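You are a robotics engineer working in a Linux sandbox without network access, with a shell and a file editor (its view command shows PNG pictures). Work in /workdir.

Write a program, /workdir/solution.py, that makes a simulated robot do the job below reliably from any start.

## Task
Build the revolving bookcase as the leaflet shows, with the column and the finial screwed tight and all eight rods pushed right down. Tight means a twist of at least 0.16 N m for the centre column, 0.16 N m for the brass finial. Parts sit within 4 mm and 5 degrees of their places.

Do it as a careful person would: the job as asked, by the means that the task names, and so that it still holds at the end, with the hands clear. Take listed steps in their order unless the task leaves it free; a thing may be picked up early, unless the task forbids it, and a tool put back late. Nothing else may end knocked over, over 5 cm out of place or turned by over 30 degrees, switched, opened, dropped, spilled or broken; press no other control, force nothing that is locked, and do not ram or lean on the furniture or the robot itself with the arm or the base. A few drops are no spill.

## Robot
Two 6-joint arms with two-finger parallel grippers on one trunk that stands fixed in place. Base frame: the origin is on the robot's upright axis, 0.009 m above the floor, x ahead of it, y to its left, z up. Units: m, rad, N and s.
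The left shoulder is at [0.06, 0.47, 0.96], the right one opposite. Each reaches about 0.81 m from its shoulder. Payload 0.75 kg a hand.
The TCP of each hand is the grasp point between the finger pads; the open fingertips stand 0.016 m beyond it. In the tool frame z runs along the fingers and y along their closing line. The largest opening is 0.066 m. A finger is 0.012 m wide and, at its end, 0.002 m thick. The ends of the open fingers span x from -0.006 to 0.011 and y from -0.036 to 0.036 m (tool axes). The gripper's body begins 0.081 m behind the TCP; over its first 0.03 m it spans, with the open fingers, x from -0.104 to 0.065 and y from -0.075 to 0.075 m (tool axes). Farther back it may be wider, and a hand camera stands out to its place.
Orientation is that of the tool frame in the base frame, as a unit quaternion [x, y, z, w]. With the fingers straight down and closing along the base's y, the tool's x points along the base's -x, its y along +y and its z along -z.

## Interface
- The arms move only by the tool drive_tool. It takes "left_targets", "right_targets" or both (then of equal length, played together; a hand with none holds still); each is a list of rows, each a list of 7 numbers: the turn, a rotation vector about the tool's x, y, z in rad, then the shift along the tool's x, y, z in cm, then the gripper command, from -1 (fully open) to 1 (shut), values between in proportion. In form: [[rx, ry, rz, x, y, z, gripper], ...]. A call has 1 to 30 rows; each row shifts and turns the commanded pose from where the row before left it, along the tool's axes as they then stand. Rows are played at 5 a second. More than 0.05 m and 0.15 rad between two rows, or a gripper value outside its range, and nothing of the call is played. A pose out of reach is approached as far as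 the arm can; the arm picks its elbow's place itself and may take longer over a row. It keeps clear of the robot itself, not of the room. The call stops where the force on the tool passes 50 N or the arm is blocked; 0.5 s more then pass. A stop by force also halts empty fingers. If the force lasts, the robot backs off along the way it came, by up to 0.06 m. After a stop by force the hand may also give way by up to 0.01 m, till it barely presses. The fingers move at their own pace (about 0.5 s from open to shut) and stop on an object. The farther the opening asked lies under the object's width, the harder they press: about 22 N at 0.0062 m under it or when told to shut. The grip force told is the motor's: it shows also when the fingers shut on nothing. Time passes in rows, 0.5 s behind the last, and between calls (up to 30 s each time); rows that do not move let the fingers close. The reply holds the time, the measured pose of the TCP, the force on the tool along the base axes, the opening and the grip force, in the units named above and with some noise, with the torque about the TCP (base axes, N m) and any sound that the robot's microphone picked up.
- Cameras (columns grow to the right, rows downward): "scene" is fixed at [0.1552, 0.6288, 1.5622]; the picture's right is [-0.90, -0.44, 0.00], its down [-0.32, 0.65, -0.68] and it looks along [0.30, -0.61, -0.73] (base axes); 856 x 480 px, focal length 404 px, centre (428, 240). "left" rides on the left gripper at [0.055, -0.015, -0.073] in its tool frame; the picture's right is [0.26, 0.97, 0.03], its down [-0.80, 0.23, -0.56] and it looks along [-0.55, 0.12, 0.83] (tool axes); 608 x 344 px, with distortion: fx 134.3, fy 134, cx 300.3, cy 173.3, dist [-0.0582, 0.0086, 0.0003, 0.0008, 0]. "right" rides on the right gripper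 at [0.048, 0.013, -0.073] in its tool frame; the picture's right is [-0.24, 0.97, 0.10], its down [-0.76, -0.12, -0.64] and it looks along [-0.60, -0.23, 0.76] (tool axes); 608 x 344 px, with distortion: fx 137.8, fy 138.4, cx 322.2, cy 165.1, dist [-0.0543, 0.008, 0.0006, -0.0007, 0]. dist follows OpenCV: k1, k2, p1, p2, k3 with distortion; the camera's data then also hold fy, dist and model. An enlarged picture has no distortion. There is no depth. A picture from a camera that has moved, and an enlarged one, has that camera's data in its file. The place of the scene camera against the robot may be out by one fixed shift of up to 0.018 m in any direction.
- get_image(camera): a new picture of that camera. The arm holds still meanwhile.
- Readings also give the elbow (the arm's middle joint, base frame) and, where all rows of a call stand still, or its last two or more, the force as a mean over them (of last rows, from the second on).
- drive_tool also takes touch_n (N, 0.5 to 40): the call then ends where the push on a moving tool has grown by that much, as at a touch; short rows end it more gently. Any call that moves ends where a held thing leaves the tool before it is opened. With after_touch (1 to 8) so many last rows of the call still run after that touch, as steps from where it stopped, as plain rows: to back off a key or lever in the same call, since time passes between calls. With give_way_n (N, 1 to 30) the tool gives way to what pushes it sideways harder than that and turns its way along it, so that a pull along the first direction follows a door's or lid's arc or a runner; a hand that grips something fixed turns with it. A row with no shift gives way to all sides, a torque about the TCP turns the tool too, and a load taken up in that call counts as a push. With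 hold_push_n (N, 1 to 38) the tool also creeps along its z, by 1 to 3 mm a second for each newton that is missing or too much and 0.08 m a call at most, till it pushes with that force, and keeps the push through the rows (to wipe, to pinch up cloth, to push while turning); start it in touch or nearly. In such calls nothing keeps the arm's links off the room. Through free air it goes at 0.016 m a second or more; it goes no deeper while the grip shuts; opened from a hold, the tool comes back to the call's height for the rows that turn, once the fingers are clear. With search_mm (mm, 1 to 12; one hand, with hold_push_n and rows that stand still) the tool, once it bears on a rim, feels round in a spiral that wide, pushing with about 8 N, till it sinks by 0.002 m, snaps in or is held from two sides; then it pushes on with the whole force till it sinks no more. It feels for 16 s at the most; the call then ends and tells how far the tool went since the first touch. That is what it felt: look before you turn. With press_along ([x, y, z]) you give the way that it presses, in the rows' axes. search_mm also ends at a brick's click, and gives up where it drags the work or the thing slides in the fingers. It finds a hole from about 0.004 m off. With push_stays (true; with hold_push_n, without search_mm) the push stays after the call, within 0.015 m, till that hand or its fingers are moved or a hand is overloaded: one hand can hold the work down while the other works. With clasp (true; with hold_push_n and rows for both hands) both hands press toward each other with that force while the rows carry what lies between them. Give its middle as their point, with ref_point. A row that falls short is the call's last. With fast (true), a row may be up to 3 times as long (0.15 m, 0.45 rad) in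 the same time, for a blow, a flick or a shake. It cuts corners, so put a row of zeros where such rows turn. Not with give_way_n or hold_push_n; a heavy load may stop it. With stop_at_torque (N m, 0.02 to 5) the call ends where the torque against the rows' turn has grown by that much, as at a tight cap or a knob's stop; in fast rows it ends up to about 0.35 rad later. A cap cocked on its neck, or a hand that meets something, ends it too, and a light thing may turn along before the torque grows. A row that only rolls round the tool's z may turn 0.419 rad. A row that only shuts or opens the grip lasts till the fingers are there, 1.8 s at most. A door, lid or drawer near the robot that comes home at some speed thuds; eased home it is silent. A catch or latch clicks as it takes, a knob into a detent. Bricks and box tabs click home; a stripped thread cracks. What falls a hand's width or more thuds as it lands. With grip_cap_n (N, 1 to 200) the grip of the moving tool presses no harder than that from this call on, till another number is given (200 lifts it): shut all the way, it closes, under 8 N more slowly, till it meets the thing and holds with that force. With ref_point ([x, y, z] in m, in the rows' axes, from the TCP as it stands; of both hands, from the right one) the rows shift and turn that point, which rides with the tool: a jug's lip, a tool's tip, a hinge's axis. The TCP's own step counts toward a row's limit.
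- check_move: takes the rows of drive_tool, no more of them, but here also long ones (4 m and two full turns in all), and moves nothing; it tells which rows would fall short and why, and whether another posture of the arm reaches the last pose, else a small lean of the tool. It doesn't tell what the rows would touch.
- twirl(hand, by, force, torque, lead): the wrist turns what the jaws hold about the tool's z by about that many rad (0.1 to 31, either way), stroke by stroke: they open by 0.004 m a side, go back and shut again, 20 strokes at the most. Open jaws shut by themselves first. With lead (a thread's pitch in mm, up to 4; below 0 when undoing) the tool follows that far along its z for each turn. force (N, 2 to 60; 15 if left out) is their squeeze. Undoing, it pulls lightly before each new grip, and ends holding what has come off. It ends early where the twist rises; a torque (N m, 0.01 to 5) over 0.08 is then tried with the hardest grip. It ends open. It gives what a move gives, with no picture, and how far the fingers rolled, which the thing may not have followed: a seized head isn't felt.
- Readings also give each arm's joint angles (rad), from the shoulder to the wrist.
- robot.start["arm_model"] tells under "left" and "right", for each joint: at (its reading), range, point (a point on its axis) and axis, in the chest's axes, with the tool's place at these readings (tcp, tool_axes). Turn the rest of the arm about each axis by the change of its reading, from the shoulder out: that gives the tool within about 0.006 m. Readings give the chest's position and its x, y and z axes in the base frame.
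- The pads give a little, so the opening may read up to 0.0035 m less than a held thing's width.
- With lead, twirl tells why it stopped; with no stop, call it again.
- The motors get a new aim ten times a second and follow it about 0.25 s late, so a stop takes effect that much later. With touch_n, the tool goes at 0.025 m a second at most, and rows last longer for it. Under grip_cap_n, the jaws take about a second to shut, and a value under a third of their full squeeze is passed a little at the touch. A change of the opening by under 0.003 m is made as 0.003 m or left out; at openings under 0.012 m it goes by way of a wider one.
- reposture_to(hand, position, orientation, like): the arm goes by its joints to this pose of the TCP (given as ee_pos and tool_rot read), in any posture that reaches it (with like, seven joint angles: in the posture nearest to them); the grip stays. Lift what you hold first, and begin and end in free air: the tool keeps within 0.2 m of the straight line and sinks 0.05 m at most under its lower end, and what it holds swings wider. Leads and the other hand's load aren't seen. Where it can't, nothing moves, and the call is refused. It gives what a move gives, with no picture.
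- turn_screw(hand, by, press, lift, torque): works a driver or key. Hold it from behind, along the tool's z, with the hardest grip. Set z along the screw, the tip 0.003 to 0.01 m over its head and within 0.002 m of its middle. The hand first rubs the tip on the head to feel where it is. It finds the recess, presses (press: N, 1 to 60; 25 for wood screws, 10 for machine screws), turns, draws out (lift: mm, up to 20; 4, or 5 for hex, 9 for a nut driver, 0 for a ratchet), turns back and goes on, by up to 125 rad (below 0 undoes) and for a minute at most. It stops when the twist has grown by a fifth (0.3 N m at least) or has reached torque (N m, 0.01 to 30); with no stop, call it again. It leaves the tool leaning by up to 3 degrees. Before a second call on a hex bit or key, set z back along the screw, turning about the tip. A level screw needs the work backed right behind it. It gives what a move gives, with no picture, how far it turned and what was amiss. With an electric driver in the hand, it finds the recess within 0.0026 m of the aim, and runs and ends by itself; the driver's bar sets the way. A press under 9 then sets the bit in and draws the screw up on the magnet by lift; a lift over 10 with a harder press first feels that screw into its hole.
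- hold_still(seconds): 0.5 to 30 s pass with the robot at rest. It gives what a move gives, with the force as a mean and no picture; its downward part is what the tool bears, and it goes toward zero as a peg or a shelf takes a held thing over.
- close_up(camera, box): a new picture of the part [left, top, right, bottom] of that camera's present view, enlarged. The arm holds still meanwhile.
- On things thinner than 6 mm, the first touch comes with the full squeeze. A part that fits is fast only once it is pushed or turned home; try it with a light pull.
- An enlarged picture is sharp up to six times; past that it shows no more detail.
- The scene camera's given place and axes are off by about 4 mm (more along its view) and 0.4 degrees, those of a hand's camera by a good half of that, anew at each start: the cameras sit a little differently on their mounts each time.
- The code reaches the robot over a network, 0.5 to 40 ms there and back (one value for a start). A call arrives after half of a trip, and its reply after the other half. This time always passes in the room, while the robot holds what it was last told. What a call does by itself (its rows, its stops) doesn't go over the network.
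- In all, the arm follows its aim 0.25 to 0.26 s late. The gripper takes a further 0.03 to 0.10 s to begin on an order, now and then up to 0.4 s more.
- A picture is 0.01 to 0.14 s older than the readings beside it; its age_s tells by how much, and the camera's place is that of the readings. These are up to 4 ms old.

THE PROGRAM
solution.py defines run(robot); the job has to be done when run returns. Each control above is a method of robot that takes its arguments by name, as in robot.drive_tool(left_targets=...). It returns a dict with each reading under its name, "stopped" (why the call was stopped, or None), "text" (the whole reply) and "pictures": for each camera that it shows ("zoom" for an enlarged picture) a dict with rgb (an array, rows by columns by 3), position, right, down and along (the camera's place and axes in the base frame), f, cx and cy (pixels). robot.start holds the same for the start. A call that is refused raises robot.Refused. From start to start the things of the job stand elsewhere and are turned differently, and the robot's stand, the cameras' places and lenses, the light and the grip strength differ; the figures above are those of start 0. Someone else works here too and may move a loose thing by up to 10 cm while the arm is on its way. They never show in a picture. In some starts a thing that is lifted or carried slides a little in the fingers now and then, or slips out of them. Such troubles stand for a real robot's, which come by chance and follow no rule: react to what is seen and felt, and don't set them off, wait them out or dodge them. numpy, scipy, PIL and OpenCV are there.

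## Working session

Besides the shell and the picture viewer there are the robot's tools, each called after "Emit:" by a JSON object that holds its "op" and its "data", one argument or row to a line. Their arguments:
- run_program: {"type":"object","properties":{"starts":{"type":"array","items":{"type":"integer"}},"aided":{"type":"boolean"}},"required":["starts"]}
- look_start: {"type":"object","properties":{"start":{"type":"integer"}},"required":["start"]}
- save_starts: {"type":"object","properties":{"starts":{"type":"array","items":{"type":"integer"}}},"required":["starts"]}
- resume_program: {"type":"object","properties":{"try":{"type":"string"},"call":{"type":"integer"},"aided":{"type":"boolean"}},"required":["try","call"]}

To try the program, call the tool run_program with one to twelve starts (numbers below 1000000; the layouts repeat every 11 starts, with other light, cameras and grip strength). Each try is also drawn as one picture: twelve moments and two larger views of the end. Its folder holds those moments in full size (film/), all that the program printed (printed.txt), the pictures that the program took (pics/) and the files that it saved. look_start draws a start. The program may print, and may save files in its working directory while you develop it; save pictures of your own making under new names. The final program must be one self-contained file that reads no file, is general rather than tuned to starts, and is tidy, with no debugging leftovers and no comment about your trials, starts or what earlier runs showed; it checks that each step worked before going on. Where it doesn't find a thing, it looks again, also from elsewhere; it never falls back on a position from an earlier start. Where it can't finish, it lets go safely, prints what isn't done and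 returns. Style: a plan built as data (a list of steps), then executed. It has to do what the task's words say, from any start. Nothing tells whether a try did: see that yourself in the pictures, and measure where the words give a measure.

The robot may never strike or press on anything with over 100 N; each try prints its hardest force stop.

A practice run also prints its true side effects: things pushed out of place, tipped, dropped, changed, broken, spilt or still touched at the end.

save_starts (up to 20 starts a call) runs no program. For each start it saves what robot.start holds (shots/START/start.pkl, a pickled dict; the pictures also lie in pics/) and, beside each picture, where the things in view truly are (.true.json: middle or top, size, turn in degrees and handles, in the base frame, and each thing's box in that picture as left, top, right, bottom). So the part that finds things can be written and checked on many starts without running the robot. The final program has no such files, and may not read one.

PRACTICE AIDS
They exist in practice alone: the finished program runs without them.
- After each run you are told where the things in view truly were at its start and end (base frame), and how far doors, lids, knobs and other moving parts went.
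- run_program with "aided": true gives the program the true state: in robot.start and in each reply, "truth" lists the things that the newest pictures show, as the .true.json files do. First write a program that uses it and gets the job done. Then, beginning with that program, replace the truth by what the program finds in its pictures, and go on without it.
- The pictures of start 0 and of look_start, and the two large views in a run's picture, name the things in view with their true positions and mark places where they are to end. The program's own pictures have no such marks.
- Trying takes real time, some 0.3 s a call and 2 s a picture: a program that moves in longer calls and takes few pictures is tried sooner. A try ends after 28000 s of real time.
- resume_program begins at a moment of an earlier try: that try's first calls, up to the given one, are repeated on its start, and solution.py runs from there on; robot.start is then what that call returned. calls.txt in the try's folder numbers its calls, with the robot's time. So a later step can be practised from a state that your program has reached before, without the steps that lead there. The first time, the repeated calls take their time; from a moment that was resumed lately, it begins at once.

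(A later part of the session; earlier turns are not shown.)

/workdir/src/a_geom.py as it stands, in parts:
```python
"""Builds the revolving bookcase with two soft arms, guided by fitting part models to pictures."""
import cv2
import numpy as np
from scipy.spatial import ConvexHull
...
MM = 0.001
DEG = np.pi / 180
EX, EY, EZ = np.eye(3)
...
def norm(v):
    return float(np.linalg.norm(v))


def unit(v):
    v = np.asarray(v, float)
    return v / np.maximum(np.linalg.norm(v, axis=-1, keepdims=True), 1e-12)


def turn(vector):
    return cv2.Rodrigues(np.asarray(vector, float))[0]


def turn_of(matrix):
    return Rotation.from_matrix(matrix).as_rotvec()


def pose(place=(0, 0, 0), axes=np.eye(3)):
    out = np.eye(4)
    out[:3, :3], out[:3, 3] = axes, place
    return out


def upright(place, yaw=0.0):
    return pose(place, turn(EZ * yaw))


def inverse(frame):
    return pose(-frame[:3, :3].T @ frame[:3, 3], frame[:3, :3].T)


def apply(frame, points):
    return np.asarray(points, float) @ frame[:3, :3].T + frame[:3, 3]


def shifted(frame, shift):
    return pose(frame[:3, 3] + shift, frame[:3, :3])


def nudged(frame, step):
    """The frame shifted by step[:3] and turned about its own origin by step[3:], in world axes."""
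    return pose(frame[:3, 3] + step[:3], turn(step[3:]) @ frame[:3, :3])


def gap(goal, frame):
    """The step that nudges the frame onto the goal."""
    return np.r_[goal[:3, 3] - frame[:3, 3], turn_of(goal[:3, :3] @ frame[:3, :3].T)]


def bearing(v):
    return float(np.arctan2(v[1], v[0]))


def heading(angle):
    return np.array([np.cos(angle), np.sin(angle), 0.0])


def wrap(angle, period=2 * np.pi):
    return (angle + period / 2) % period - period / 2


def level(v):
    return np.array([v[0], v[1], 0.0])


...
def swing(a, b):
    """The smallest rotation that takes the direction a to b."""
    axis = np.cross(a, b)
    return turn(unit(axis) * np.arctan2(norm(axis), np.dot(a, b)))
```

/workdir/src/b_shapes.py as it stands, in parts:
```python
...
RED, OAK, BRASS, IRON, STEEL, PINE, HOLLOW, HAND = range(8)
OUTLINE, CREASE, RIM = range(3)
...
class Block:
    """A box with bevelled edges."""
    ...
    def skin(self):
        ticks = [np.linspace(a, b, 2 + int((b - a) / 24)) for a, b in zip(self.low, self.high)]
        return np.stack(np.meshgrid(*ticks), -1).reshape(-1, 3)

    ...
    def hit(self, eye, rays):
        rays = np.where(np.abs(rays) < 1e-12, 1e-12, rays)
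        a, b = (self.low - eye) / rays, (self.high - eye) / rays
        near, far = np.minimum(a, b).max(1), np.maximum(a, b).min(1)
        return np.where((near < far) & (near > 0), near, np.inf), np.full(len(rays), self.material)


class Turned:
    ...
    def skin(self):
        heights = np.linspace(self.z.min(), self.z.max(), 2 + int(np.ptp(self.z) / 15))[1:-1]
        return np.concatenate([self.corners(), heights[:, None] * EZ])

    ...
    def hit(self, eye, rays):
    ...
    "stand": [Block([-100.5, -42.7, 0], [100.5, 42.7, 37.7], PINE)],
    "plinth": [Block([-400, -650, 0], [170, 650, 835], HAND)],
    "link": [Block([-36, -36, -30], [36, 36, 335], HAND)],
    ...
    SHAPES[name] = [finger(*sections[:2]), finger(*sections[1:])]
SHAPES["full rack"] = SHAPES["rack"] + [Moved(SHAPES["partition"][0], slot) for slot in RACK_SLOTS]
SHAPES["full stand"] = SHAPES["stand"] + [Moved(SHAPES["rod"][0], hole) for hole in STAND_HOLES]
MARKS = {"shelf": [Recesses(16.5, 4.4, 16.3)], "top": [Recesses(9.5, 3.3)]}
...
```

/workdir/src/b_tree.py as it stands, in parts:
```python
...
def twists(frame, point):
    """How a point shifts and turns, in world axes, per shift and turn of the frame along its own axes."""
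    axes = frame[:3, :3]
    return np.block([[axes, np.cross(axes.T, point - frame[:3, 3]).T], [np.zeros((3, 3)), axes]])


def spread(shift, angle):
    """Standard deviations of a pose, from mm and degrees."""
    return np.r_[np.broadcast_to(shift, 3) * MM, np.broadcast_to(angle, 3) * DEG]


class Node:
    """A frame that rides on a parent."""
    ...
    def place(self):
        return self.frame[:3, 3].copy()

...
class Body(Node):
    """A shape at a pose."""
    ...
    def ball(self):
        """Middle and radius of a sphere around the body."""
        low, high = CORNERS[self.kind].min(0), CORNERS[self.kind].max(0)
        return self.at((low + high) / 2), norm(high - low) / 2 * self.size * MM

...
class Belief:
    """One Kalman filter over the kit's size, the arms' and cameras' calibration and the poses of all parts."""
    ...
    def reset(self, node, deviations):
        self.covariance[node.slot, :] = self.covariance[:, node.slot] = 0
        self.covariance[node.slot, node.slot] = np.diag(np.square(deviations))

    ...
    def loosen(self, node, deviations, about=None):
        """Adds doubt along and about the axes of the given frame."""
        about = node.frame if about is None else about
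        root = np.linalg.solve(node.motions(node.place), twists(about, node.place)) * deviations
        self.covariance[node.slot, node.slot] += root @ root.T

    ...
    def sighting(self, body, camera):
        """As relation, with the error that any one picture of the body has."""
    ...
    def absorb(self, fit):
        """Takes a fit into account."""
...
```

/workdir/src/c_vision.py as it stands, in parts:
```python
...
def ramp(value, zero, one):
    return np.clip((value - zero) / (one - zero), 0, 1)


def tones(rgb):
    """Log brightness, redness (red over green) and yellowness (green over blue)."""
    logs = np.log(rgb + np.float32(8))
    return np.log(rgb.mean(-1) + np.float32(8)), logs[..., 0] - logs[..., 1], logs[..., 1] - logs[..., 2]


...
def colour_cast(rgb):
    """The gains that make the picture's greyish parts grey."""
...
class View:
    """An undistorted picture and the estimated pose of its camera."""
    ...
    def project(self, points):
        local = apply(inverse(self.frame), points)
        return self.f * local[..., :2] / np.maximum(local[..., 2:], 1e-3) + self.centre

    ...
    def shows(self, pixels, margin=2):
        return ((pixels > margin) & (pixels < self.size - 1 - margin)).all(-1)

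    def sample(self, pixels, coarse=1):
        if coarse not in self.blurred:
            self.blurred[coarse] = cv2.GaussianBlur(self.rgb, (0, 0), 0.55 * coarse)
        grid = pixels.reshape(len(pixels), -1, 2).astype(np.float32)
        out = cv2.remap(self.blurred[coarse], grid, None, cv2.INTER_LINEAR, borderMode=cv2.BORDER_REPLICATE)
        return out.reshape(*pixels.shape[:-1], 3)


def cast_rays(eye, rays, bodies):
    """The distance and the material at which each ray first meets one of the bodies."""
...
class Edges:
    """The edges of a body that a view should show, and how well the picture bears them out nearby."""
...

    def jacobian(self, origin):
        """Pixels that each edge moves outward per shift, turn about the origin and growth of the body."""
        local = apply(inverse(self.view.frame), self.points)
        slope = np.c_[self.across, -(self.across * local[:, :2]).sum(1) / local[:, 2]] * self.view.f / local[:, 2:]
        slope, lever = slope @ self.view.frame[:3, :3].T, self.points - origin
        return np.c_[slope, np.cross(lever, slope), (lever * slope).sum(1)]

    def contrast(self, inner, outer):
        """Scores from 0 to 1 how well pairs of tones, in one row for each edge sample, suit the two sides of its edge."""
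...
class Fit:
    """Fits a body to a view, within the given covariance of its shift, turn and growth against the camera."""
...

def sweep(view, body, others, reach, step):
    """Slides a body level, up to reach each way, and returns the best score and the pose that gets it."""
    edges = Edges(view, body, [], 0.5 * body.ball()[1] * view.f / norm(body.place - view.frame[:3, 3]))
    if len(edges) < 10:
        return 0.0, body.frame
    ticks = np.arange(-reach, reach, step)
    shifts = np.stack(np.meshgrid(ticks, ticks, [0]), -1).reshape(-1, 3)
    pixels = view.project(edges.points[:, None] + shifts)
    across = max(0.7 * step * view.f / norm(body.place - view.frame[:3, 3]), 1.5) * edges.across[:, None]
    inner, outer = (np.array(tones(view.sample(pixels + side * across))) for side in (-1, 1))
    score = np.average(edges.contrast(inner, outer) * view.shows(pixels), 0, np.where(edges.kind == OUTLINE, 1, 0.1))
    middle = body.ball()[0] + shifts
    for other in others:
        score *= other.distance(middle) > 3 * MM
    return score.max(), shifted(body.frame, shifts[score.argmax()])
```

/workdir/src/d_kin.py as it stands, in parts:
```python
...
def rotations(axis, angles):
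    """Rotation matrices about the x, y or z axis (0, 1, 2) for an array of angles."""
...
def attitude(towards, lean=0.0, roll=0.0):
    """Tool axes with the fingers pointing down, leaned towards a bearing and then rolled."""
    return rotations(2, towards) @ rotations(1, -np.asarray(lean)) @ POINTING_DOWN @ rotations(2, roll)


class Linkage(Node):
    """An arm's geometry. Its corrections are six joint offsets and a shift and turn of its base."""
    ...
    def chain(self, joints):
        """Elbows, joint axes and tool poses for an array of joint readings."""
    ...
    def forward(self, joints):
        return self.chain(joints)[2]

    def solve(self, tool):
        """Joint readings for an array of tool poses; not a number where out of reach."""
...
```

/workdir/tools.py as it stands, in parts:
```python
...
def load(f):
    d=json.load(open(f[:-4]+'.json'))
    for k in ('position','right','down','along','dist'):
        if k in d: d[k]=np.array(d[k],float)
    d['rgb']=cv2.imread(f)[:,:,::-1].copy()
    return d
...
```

View /workdir/v/a.png

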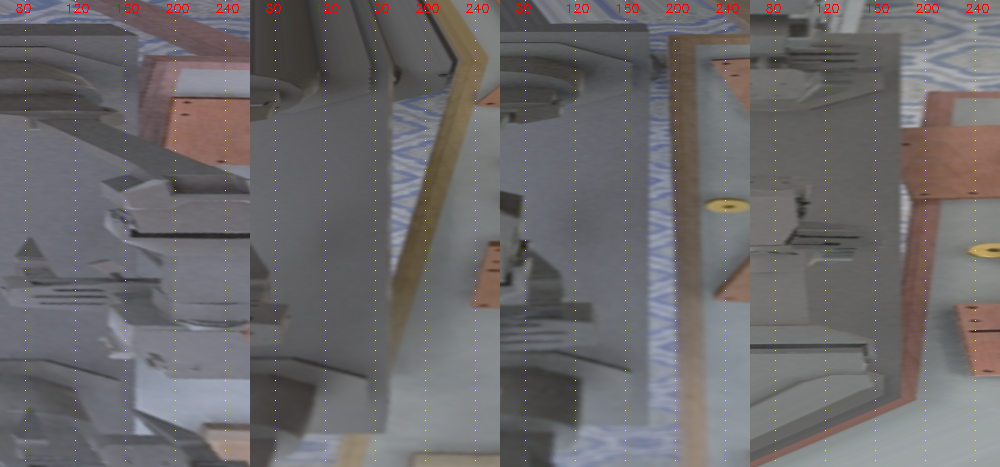

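```bash
cd /workdir && python3 - <<'E'
s=open('src/b_shapes.py').read()
s=s.replace('Block([-400, -650, 0], [170, 650, 835], HAND)','Block([-400, -600, 785], [175, 600, 835], HAND)')
open('src/b_shapes.py','w').write(s)
s=open('src/c_vision.py').read()
s=s[:s.index('def sweep(')]+'''def sweep(view, body, others, reach, step):
    """Slides a body level, up to reach each way, and returns the best score and the pose that gets it."""
    middle, radius = body.ball()
    zoom = view.f / norm(middle - view.frame[:3, 3])
    edges = Edges(view, body, [], 0.5 * radius * zoom)
    if len(edges) < 10:
        return 0.0, body.frame
    ticks = np.arange(-reach, reach, step)
    shifts = np.stack(np.meshgrid(ticks, ticks, [0]), -1).reshape(-1, 3)
    for some, keep in ((edges.thinned(16), 60), (edges, 12)):
        pixels = view.project(some.points[:, None] + shifts)
        across = max(0.7 * step * zoom, 1.5) * some.across[:, None]
        inner, outer = (np.array(tones(view.sample(pixels + side * across))) for side in (-1, 1))
        score = np.average(some.contrast(inner, outer) * view.shows(pixels), 0, np.where(some.kind == OUTLINE, 1, 0.1))
        best = np.argsort(-score)[:keep]
        shifts, score = shifts[best], score[best]
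    for other in others:
        score *= other.distance(middle + shifts) > 3 * MM
    return score.max(), shifted(body.frame, shifts[score.argmax()])
'''
s=s.replace('''    def jacobian(self, origin):''','''    def thinned(self, count):
        """A few of the edge samples, spread over the outline."""
        rows = np.flatnonzero(self.kind == self.kind.min())
        rows = rows[np.linspace(0, len(rows) - 1, count).astype(int)]
        few = copy.copy(self)
        few.points, few.across, few.kind, few.material = self.points[rows], self.across[rows], self.kind[rows], self.material[rows]
        return few

    def jacobian(self, origin):''')
open('src/c_vision.py','w').write(s)
s=open('src/a_geom.py').read()
s=s.replace("import cv2\n","import copy\nfrom collections import namedtuple\n\nimport cv2\n")
s=s.replace('''def pose(place=(0, 0, 0), axes=np.eye(3)):
    out = np.eye(4)
    out[:3, :3], out[:3, 3] = axes, place
    return out
''','''def pose(place=(0, 0, 0), axes=np.eye(3)):
    out = np.zeros(np.broadcast_shapes(np.shape(place)[:-1], np.shape(axes)[:-2]) + (4, 4))
    out[..., :3, :3], out[..., :3, 3], out[..., 3, 3] = axes, place, 1
    return out
''')
s=s.replace("return pose(frame[:3, 3] + shift, frame[:3, :3])","return pose(frame[..., :3, 3] + shift, frame[..., :3, :3])")
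s+='''

def twist_of(matrix):
    """The part of a rotation that turns about the vertical."""
    return float(np.arctan2(matrix[1, 0] - matrix[0, 1], matrix[0, 0] + matrix[1, 1]))


def squared_up(columns):
    u, _, v = np.linalg.svd(np.array(columns, float).T)
    return u @ v
'''
open('src/a_geom.py','w').write(s)
E
cat > src/e_arm.py <<'E'


# ---------------------------------------------------------------- cameras and arms

PLAY = np.array([3.5, 18, 8, 2, 5, 3]) * 1e-3
STIFFNESS = np.array([60.0, 60, 60, 15, 25, 15])
WIDEST = 66 * MM
TREMOR = spread(0.2, 0.05)
FINGER_BALLS = MM * np.array([(3, 2, 11, 5.5), (2, 6, 0, 8), (1, 10, -14, 12), (-8, 13, -31, 12), (8, 13, -31, 12),
                              (-15, 16, -50, 13), (16, 16, -50, 13), (0, 16, -66, 16)])
HAND_BALLS = MM * np.array([(0, y, -91, 22) for y in (-57, -28, 0, 28, 57)]
                           + [(-88, 0, -117, 32), (-40, 0, -112, 28), (0, 0, -125, 33), (0, 0, -165, 42), (0, 0, -200, 40)])


class Setback(Exception):
    """Something went wrong that another try may mend."""


def picture_frame(picture):
    return pose(picture["position"], squared_up([picture["right"], picture["down"], picture["along"]]))


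class Camera(Node):
    def __init__(self, name, picture, offset, parent=None):
        super().__init__(offset, parent)
        self.name, self.gains = name, colour_cast(picture["rgb"])
        self.f, self.centre = float(picture["f"]), np.array([picture["cx"], picture["cy"]], float)
        self.size, self.barrel = np.array(picture["rgb"].shape[1::-1]), picture.get("dist", (0, 0))[:2]

    def pixels(self, points):
        local = apply(inverse(self.frame), points)
        flat = local[:, :2] / np.maximum(local[:, 2:], np.linalg.norm(local[:, :2], axis=1, keepdims=True) / 3)
        square = (flat ** 2).sum(1, keepdims=True)
        return self.centre + self.f * flat * (1 + self.barrel[0] * square + self.barrel[1] * square ** 2)

    def box(self, points, margin):
        """The part of the picture that holds the points with a margin in metres, or None."""
        padded = (np.asarray(points)[:, None] + margin * np.r_[np.eye(3), -np.eye(3)]).reshape(-1, 3)
        pixels = self.pixels(padded).clip(np.maximum(self.centre - 1.3 * self.f, 0), np.minimum(self.centre + 1.3 * self.f, self.size))
        if np.ptp(pixels, axis=0).min() < 2:
            return None
        half = np.maximum(np.ptp(pixels, axis=0), self.size / 6) / 2
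        middle = np.clip((pixels.min(0) + pixels.max(0)) / 2, half, self.size - half)
        return [int(round(v)) for v in (*(middle - half), *(middle + half))]


class Arm:
    """Drives one arm. Its joints are soft and trail their aim, so every aim leads by the play and the sag."""

    def __init__(self, robot, name, belief):
        self.robot, self.name, self.belief = robot, name, belief
        self.side = 1 if name == "left" else -1
        self.shoulder = np.array([0.06, 0.47 * self.side, 0.96])
        self.nominal = Linkage(self.shoulder)
        self.linkage = belief.add(Linkage(self.shoulder), np.r_[0.015, 0.012, 0.012, 0.04, 0.035, 0.05, spread(5, [0.3, 0.3, 0])])
        self.tool = belief.add(Node(np.eye(4), self.linkage), TREMOR)
        picture = robot.start["pictures"][name]
        read = pose(robot.start[name + "_ee_pos"], Rotation.from_quat(robot.start[name + "_tool_rot"]).as_matrix())
        self.mount = inverse(read) @ picture_frame(picture)
        self.camera = belief.add(Camera(name, picture, self.mount, self.tool), spread(2.5, 0.3))
        self.gaze = self.mount[:3, :3] @ unit([0, -min(0.55, 95 / self.camera.f), 1])
        self.read(robot.start)
        self.aim, self.opening, self.load, self.bearing_down = self.joints, WIDEST, None, 0.0

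    @property
    def joints(self):
        return self.linkage.joints

    def read(self, reply):
        axes = Rotation.from_quat(reply[self.name + "_tool_rot"]).as_matrix()
        self.read_pose(pose(reply[self.name + "_ee_pos"], axes))
        self.width = float(reply[self.name + "_gripper_width"])
        self.force = np.array(reply.get(self.name + "_mean force", reply[self.name + "_ft_force"]), float)
        self.tool.offset = np.eye(4)
        self.belief.reset(self.tool, TREMOR)

    def read_pose(self, frame):
        joints = self.nominal.solve(frame)
        if np.isfinite(joints).all():
            self.linkage.read(joints)

    def balls(self, joints, opening):
        """Middles and radii of spheres that cover the arm, fingers first, for rows of joints."""
        elbow, _, tool = self.linkage.chain(joints)
        one = FINGER_BALLS + [0, opening / 2, 0, 0]
        hand = np.vstack([one, one * [1, -1, 1, 1], HAND_BALLS, np.r_[self.mount[:3, 3] - 6 * MM * EZ, 15 * MM]])
        middles = np.einsum("nij,mj->nmi", tool[:, :3, :3], hand[:, :3]) + tool[:, None, :3, 3]
        wrist, share = tool[:, :3, 3] - HAND_LENGTH * tool[:, :3, 2], np.arange(6)[:, None] / 6
        links = [elbow[:, None] + share * (end - elbow)[:, None] for end in (wrist, self.shoulder)]
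        return np.concatenate([middles] + links, 1), np.r_[hand[:, 3], np.full(12, 0.042)]

    def bodies(self):
        """The arm as shapes that hide things from a camera; the hand comes first."""
        tool, elbow = self.tool.frame, self.linkage.chain(self.joints)[0]
        wrist = apply(tool, -HAND_LENGTH * EZ)
        return [Body("finger", tool @ pose(EY * self.width / 2)), Body("thumb", tool @ pose(-EY * self.width / 2)), Body("palm", tool),
                Body("link", pose(wrist, swing(EZ, unit(elbow - wrist)))), Body("link", pose(self.shoulder - 0.3 * EZ)),
                Body("link", pose(self.shoulder, swing(EZ, unit(elbow - self.shoulder))))]

    def strain(self, joints):
        """How far the aim has to lie beyond the joints for the tool to bear down, or to bear its load."""
        return -self.linkage.jacobian(joints, self.linkage.forward(joints)[:3, 3])[2] * self.bearing_down / STIFFNESS

    def follow(self, path, free=True, rest=1):
        """Passes through rows of joints. In free air, where the joints come to rest tells where the aim really lies."""
        lead = np.clip((self.aim - self.strain(self.joints) - self.joints) / PLAY, -1, 1)
        start, before, aims = self.joints, self.joints, []
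        for joints in path:
            moving = np.abs(joints - before) > 0.7e-3
            lead, before = np.where(moving, np.sign(joints - before), lead), np.where(moving, joints, before)
            aims.append(joints + lead * PLAY + self.strain(joints))
        self.send(aims + aims[-1:] * rest)
        if free:
            middle = self.joints + self.strain(self.joints)
            slack = np.where((self.joints - start) * lead > 1.5e-3, lead, np.clip((self.aim - middle) / PLAY, -1, 1))
            self.aim = self.aim + 0.75 * (middle + slack * PLAY - self.aim)

    def send(self, aims):
        rows, frame = [], self.nominal.forward(self.aim)
        for aim in aims:
            self.aim = np.clip(aim, JOINT_RANGE[0] - [0.1, 0.1, 0.14, 0.1, 0.1, 0.06], JOINT_RANGE[1] + 0.04)
            step = gap(self.nominal.forward(self.aim), frame)
            count = 1 + int(max(norm(step[:3]) / 0.048, norm(step[3:]) / 0.145))
            for _ in range(count):
                shift, spin = (step / count).reshape(2, 3) @ frame[:3, :3]
                rows.append([float(v) for v in (*spin, *(100 * shift), np.clip(1 - 2 * self.opening / WIDEST, -1, 1))])
                frame = nudged(frame, step / count)
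        for first in range(0, len(rows), 30):
            reply = self.robot.drive_tool(**{self.name + "_targets": rows[first:first + 30]})
            self.read(reply)
            if reply["stopped"]:
                self.aim = self.joints
                raise Setback(reply["stopped"])

    def glide(self, goal, pace=8 * MM, free=True, rest=1):
        """Moves the tool along a straight line."""
        start = self.tool.frame
        step = gap(goal, start)
        count = 1 + int(max(norm(step[:3]), 0.15 * norm(step[3:])) / pace)
        path = self.linkage.solve(np.array([nudged(start, step * k / count) for k in range(1, count + 1)]))
        if not np.isfinite(path).all():
            raise Setback("a pose is out of reach")
        self.follow(path, free, rest)

    def miss(self, goal, point=None):
        """How far a point that rides with the tool is from where the goal would have it."""
        point = self.tool.place if point is None else point
        return apply(goal @ inverse(self.tool.frame), point) - point

    def settle(self, goal, tolerance=1 * MM, point=None):
        """Glides to a pose in free air and corrects until the point is there; its height matters less."""
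        held = None if point is None else apply(inverse(self.tool.frame), point)
        for attempt in range(12):
            self.glide(goal)
            miss = self.miss(goal, None if held is None else apply(self.tool.frame, held))
            if norm(miss * [1, 1, 0.4]) < tolerance * (1 + 0.1 * attempt):
                return
            if attempt > 2 and norm(miss) > 6 * MM:
                raise Setback("the arm is held back")

    def jaws(self, opening):
        self.opening = opening
        self.send([self.aim] * 4)
E
cat > src/f_scene.py <<'E'


# ---------------------------------------------------------------- what is where

TRUSTED = 0.55
WORK_AREA = np.array([[0.19, -0.66], [0.71, 0.58]])
SLID = spread([12, 12, 0.3], [0, 0, 6])


def rest_poses(kind):
    """The ways a kind of part may rest on the table, with its middle over the origin."""
    def around(frame, span, step):
        return [upright((0, 0, 0), angle * DEG) @ frame for angle in range(0, span, step)]

    if kind in ("shelf", "top"):
        return around(np.eye(4), 90, 10)
    if kind in ("full rack", "full stand", "rack", "stand"):
        return around(np.eye(4), 180, 10)
    if kind == "column":
        return [np.eye(4)] + around(pose([-70 * MM, 0, 17.8 * MM], turn(EY * np.pi / 2)), 360, 12)
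    return [np.eye(4)]


class Scene:
    """The estimate of the arms, the cameras and the parts, and the ways of looking at them."""

    def __init__(self, robot):
        self.robot, self.belief, self.parts = robot, Belief(), []
        self.arms = [Arm(robot, name, self.belief) for name in ("left", "right")]
        picture = robot.start["pictures"]["scene"]
        self.camera = self.belief.add(Camera("scene", picture, picture_frame(picture)), spread(10, 0.4))
        self.table = self.belief.add(Node(pose([0, 0, 0.738])), spread([0, 0, 8], 0))
        self.plinth = Body("plinth", np.eye(4))

    @property
    def height(self):
        return self.table.place[2]

    def add(self, kind, parent, frame, deviations):
        part = Body(kind, frame, self.belief.size)
        self.belief.put(part, parent, frame, deviations, pose(frame[:3, 3]))
        self.parts.append(part)
        return part

    def screens(self, camera, *without):
        """All that may stand between a camera and a part."""
        robot = [body for arm in self.arms for body in arm.bodies()[:3 if camera is arm.camera else None]]
        return [part for part in self.parts if part not in without] + robot + [self.plinth]

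    def view(self, camera, points, margin=10 * MM):
        """A close-up of some points, or None if they are out of the camera's sight."""
        box = camera.box(points, margin)
        if box is None:
            return None
        picture = self.robot.close_up(camera=camera.name, box=box)["pictures"]["zoom"]
        for arm in self.arms:
            if camera is arm.camera:
                arm.read_pose(picture_frame(picture) @ inverse(arm.mount))
        return View(picture, camera)

    def fit(self, view, part):
        return Fit(view, part, self.screens(view.camera, part), self.belief.sighting(part, view.camera)[1])

    def observe(self, view, part, leeway=None):
        """Updates a part from a view, and returns the share of its edges that were found; None if it is hidden.

        The leeway (node, deviations, frame) tells what may have moved if the part is not where it was."""
        fit = view and self.fit(view, part)
        if not fit or fit.count < 14:
            return None
        if leeway and (fit.support < 0.75 or fit.surprise > 5):
            before = self.belief.covariance.copy()
            self.belief.loosen(*leeway)
            wider = self.fit(view, part)
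            if wider.count >= 14 and wider.support > max(fit.support + (0.12 if fit.surprise < 5 else -0.02), TRUSTED):
                fit = wider
            else:
                self.belief.covariance = before
        if fit.support < TRUSTED or fit.surprise > 6:
            return min(fit.support, TRUSTED - 0.01)
        self.belief.absorb(fit)
        return fit.support

    def look(self, camera, part, leeway=None):
        doubt = self.belief.doubt(part, camera, part.place)[:3].max()
        return self.observe(self.view(camera, part.corners(), 10 * MM + 2.5 * doubt), part, leeway)

    def tiles(self, camera, area=WORK_AREA):
        """Close-ups that cover an area, each with the middles of the cells that it shows."""
        counts = np.ceil(np.ptp(area, axis=0) / 0.262).astype(int)
        xs, ys = (low + (np.arange(count) + 0.5) * (high - low) / count for low, high, count in zip(*area, counts))
        rows = [np.array([[x, y, self.height] for x in xs]) for y in ys]
        corners = np.array([[x, y, z] for x in (-0.15, 0.15) for y in (-0.22, 0.22) for z in (0, 0.12)])
        views = [(self.view(camera, (cells[:, None] + corners).reshape(-1, 3)), cells) for cells in rows]
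        return [(view, cells) for view, cells in views if view]

    def search(self, kind, tiles):
        """The best fit of a kind of part that rests anywhere in the tiles, borne out by a close-up; else None."""
        step = np.clip(0.07 * Body(kind, np.eye(4)).ball()[1], 3 * MM, 6 * MM if "stand" in kind else 10 * MM)
        hits = [(*sweep(view, Body(kind, shifted(frame, cell), self.belief.size), self.parts, 0.135, step), view)
                for view, cells in tiles for cell in cells for frame in rest_poses(kind)]
        growth = 0.008 + np.sqrt(self.belief.covariance[0, 0])

        def refit(view, frame, reach):
            part = Body(kind, frame, self.belief.size)
            root = np.diag(np.r_[np.zeros(6), growth])
            root[:6, :6] = twists(pose(part.ball()[0]), part.place) * spread([reach / MM, reach / MM, 0.5], [0, 0, 5])
            return Fit(view, part, self.screens(view.camera), root @ root.T)

        rough = [(score, refit(view, frame, step)) for score, frame, view in sorted(hits, key=lambda hit: -hit[0])[:10]]
        rough = [fit for score, fit in sorted(rough, key=lambda pair: -pair[0] - pair[1].support) if fit.count >= 20]
        close = []
        for fit in rough[:5]:
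            if fit.support > max(0.4, rough[0].support - 0.2) and all(norm(fit.found.place - c.body.place) > 0.012 for c in close):
                view = self.view(fit.view.camera, fit.found.corners(), 15 * MM)
                close += [refit(view, fit.found.frame, 3 * MM)] if view else []
        return max((fit for fit in close if fit.support > TRUSTED and fit.count >= 30), key=lambda fit: fit.support, default=None)

    def bare_table(self):
        """The points of a centimetre grid where the picture shows the plain table top, or a part that lies on it."""
        grid = np.stack(np.meshgrid(np.arange(0.18, 0.7, 0.01), np.arange(-0.8, 0.8, 0.01), [self.height]), -1)[:, :, 0]
        points, eye = grid.reshape(-1, 3), self.camera.place
        view = self.view(self.camera, points[::7])
        tone = np.array(tones(view.sample(view.project(grid)))).reshape(3, -1).T
        hull = ConvexHull(np.concatenate([part.corners()[:, :2] for part in self.parts])).equations
        amid = (points[:, :2] @ hull[:, :2].T + hull[:, 2]).max(1) < -0.025
        hidden = np.isfinite(cast_rays(eye, unit(points - eye), self.screens(self.camera))[0])
        plain = (np.abs(tone - np.median(tone[amid & ~hidden], 0)) < [0.6, 0.1, 0.12]).all(1) & view.shows(view.project(points))
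        covered = cv2.dilate(hidden.reshape(grid.shape[:2]).astype(np.uint8), np.ones((3, 3))).ravel() > 0
        bare = np.where(hidden, amid, plain | covered & amid).reshape(grid.shape[:2]).astype(np.uint8)
        room = cv2.distanceTransform(np.pad(cv2.medianBlur(bare, 3), 1), cv2.DIST_L2, 5)[1:-1, 1:-1]
        return points[room.ravel() >= 3]
E
cat > src/g_plan.py <<'E'


# ---------------------------------------------------------------- getting around things

def awkwardness(joints):
    """A cost for rows of joints: infinite out of range, high near the limits."""
    room = np.nan_to_num(np.minimum(joints - JOINT_RANGE[0], JOINT_RANGE[1] - joints), nan=-1)
    joints = np.nan_to_num(joints)
    cost = (ramp(room, np.array([0.3, 0.15, 0.45, 0.6, 0.4, 0.15]) + [0, 0, 0, 0, -0.2, 0.3], 0) ** 2).sum(-1)
    return np.where((room < 0).any(-1), np.inf, cost + 0.15 * joints[..., 3] ** 2 + 0.04 * joints[..., 5] ** 2)


def skin_of(part, frame):
    """Points all over a part that stands at a frame."""
    return apply(frame, np.concatenate([shape.skin() for shape in part.shapes]) * part.size * MM)


class Pilot:
    """Finds free poses and paths for the arms."""

    def __init__(self, scene):
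        self.scene, self.random = scene, np.random.default_rng(1)

    def gaps(self, points, radii, bodies):
        """The least gap, up to 0.1 m, between each row of spheres and the bodies."""
        out = np.full(points.shape[:2], 0.1)
        radii = np.broadcast_to(radii, out.shape)
        for body in bodies:
            middle, radius = body.ball()
            near = ((points - middle) ** 2).sum(-1) < (radius + radii + 0.06) ** 2
            if near.any():
                out[near] = np.minimum(out[near], body.distance(points[near]) - radii[near])
        return out.min(1)

    def clearance(self, arm, joints, opening, target=None, cargo=None):
        """The least gap to anything for each row of joints. The fingers may touch the target; cargo rides in tool axes."""
        scene, fingers = self.scene, 2 * len(FINGER_BALLS)
        points, radii = arm.balls(joints, opening)
        out = self.gaps(points[:, fingers:], radii[fingers:], [target]) if target and cargo is None else 0.1
        if cargo is not None:
            tool = arm.linkage.forward(joints)
            points = np.concatenate([points, np.einsum("nij,mj->nmi", tool[:, :3, :3], cargo) + tool[:, None, :3, 3]], 1)
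            radii = np.r_[radii, np.zeros(len(cargo))]
        others = [part for part in scene.parts if part is not target] + [scene.plinth]
        others += [body for other in scene.arms if other is not arm for body in other.bodies()[2:]]
        for other in scene.arms:
            if other is not arm:
                tips = apply(other.tool.frame, -0.03 * EZ)
                out = np.minimum(out, (np.linalg.norm(points - tips, axis=-1) - radii).min(1) - 0.065)
        return np.minimum(np.minimum(out, self.gaps(points, radii, others)), (points[..., 2] - radii).min(1) - scene.height + 8 * MM)

    def path(self, arm, goal, detours):
        """Joints along a path round the shoulder. Each detour is a share of the way, a height, a pull inward and a lean."""
        start, last = arm.tool.frame, arm.linkage.solve(goal)
        first, final = ((bearing(f[:3, 3] - arm.shoulder), norm((f[:3, 3] - arm.shoulder)[:2]), f[2, 3]) for f in (start, goal))
        rough = (last - arm.joints) @ [1, 0, 0, 0, 0, -1]
        twist = rough + wrap(twist_of(goal[:3, :3] @ start[:3, :3].T) - rough)
        tipping = turn_of(turn(-twist * EZ) @ goal[:3, :3] @ start[:3, :3].T)
        knots = np.array([(first[0] + share * (final[0] - first[0]), first[1] + share * (final[1] - first[1]) - pull, height, share, lean)
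                          for share, height, pull, lean in [(0, first[2], 0, 0), *detours, (1, final[2], 0, 0)]])
        weights = [max(first[1], final[1]), 1, 1, 0.25 * np.hypot(twist, norm(tipping)), 0.25]
        rows = np.concatenate([np.linspace(a, b, 2 * int(np.ceil(norm((b - a) * weights) / 0.03)) + 1)[1:]
                               for a, b in zip(knots, knots[1:])] + [knots[-1:]])
        angle, radius, height, share, lean = rows.T
        outward = rotations(2, angle)
        axes = outward @ rotations(1, -lean) @ rotations(2, share * twist - angle) @ Rotation.from_rotvec(np.outer(share, tipping)).as_matrix()
        return arm.linkage.solve(pose(level(arm.shoulder) + radius[:, None] * outward[..., 0] + np.outer(height, EZ), axes @ start[:3, :3]))

    def travel(self, arm, goal, margin=25 * MM):
        """Takes the tool, and what it holds, to a pose by a free path."""
        cargo = skin_of(arm.load, arm.load.offset) if arm.load else None
        opening = max(arm.width, arm.opening)
        ends = np.array([arm.joints, arm.linkage.solve(goal)])
        if not np.isfinite(ends).all():
            raise Setback("a pose is out of reach")
        tight = self.clearance(arm, ends, opening, arm.load, cargo)
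        low, high = np.minimum(JOINT_RANGE[0], ends.min(0) - 0.01), np.maximum(JOINT_RANGE[1], ends.max(0) + 0.01)
        heights = arm.tool.place[2], goal[2, 3]
        best, least = None, np.inf
        for detours in self.detours(heights, 0 if arm.load and arm.load.kind in ("shelf", "top") else 0.6):
            path = self.path(arm, goal, detours)
            if ((path > low) & (path < high)).all() and np.abs(np.diff(np.r_[ends[:1], path], axis=0)).max() < 0.25:
                hand = arm.balls(np.r_[ends, path], opening)[0]
                away = np.linalg.norm(hand[2:, None] - hand[:2], axis=-1).mean(-1)
                wanted = np.minimum((tight - 2 * MM + 0.2 * away).min(1), margin)
                short = (wanted - self.clearance(arm, path, opening, arm.load, cargo)).max()
                if short < least:
                    best, least = path, short
                if short <= 0:
                    break
        if least > 0.6 * margin:
            raise Setback("no free path")
        arm.follow(best[::-2][::-1])

    def detours(self, heights, most_lean):
        yield []
        for rise in np.arange(0, 0.21, 0.04):
            for pull in (0, 0.06):
                yield [(share, max(heights) + rise, pull, 0) for share in (0, 1)]
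        for _ in range(300):
            shares = np.sort(np.clip(self.random.uniform([-0.2, 0, 0.7], [0.3, 1, 1.2]), 0, 1))
            rise, pull, lean = self.random.random((3, 1)) * self.random.uniform(0.2, 1, (3, 3)) * [[0.35], [0.3], [most_lean]]
            yield list(zip(shares, np.interp(shares, (0, 1), heights) + rise, pull - 0.04, lean))

    def park(self, arm):
        """Draws the arm in over the robot's platform, where it hides least from the scene camera."""
        scene = self.scene
        spots = np.array([[x, y, scene.height] for x in (0.24, 0.34, 0.5) for y in np.arange(-0.55, 0.5, 0.05)])
        angles = -arm.side * np.array([85, 100, 115, 130]) * DEG
        goals = pose(arm.shoulder + 0.24 * rotations(2, angles)[..., 0] + 0.06 * EZ, attitude(angles))
        self.travel(arm, goals[np.argmin(self.hiding(arm, arm.linkage.solve(goals), spots) + 0.03 * np.abs(angles))])

    def hiding(self, arm, joints, spots):
        """The share of the spots that each row of joints hides from the scene camera."""
        points, radii = arm.balls(joints, WIDEST)
        eye = self.scene.camera.place
        along = (points - eye) @ unit(spots - eye).T
        return (((points - eye) ** 2).sum(-1)[..., None] - along ** 2 < (radii[:, None] + 0.01) ** 2).any(1).mean(1)

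    def gaze_poses(self, arm, point, distances, leans, rolls=(-0.6, 0.6)):
        """Random tool poses from which the hand's camera sees a point past the fingers, and their joints."""
        towards = bearing(point - arm.shoulder) + self.random.uniform(-1.1, 1.1, 1500)
        distance, lean, roll = (self.random.uniform(*span, 1500) for span in (distances, leans, rolls))
        axes = attitude(towards, lean, roll)
        goals = pose(point - distance[:, None] * (axes @ arm.gaze) - axes @ arm.mount[:3, 3], axes)
        joints = arm.linkage.solve(goals)
        usable = np.isfinite(awkwardness(joints)) & (np.linalg.norm(goals[:, :2, 3] - arm.shoulder[:2], axis=1) > 0.2)
        return goals[usable], joints[usable]

    def face(self, arm, points, goals, joints, cost, without=(), margin=35 * MM):
        """Goes to the cheapest of the poses that is free and shows the points."""
        order = np.argsort(cost + awkwardness(joints))[:150]
        order = order[self.clearance(arm, joints[order], WIDEST) > margin] if len(order) else order
        screens = [part for part in self.scene.parts if part not in without]
        screens += [self.scene.plinth] + [body for other in self.scene.arms if other is not arm for body in other.bodies()]

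        def blindness(index):
            eye = apply(goals[index], arm.mount[:3, 3])
            return np.mean(cast_rays(eye, unit(points - eye), screens)[0] < np.linalg.norm(points - eye, axis=1) - 5 * MM)

        for index in sorted(order[:30], key=lambda index: cost[index] + 3 * blindness(index))[:3]:
            try:
                arm.opening = WIDEST
                return self.travel(arm, goals[index], max(25 * MM, 0.7 * margin))
            except Setback as setback:
                if "path" not in str(setback):
                    raise
        raise Setback("no place to look from")

    def inspect(self, arm, part, distances=(0.18, 0.3), leans=(0.1, 0.9), rolls=(-0.6, 0.6), margin=35 * MM):
        goals, joints = self.gaze_poses(arm, part.ball()[0], distances, leans, rolls)
        self.face(arm, part.corners()[::3], goals, joints, self.random.random(len(goals)), [part], margin)

    def watch(self, arm, points, without=()):
        """Stands back on the arm's own side, with the points in sight of both its camera and the scene camera."""
        middle = points.mean(0)
        goals, joints = self.gaze_poses(arm, middle, (0.38, 0.56), (0.8, 1.45))
        aside = arm.side * (goals[:, 1, 3] - middle[1])
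        around = np.concatenate([points + 0.06 * heading(angle) for angle in (0, 2, 4)])
        cost = 2 * self.hiding(arm, joints, around) + 4 * ramp(aside, 0.3, 0.2) + 2 * np.linalg.norm(goals[:, :3, 3] - middle, axis=1)
        self.face(arm, points, goals, joints, cost, without)
E
```

```text
(no output)
```

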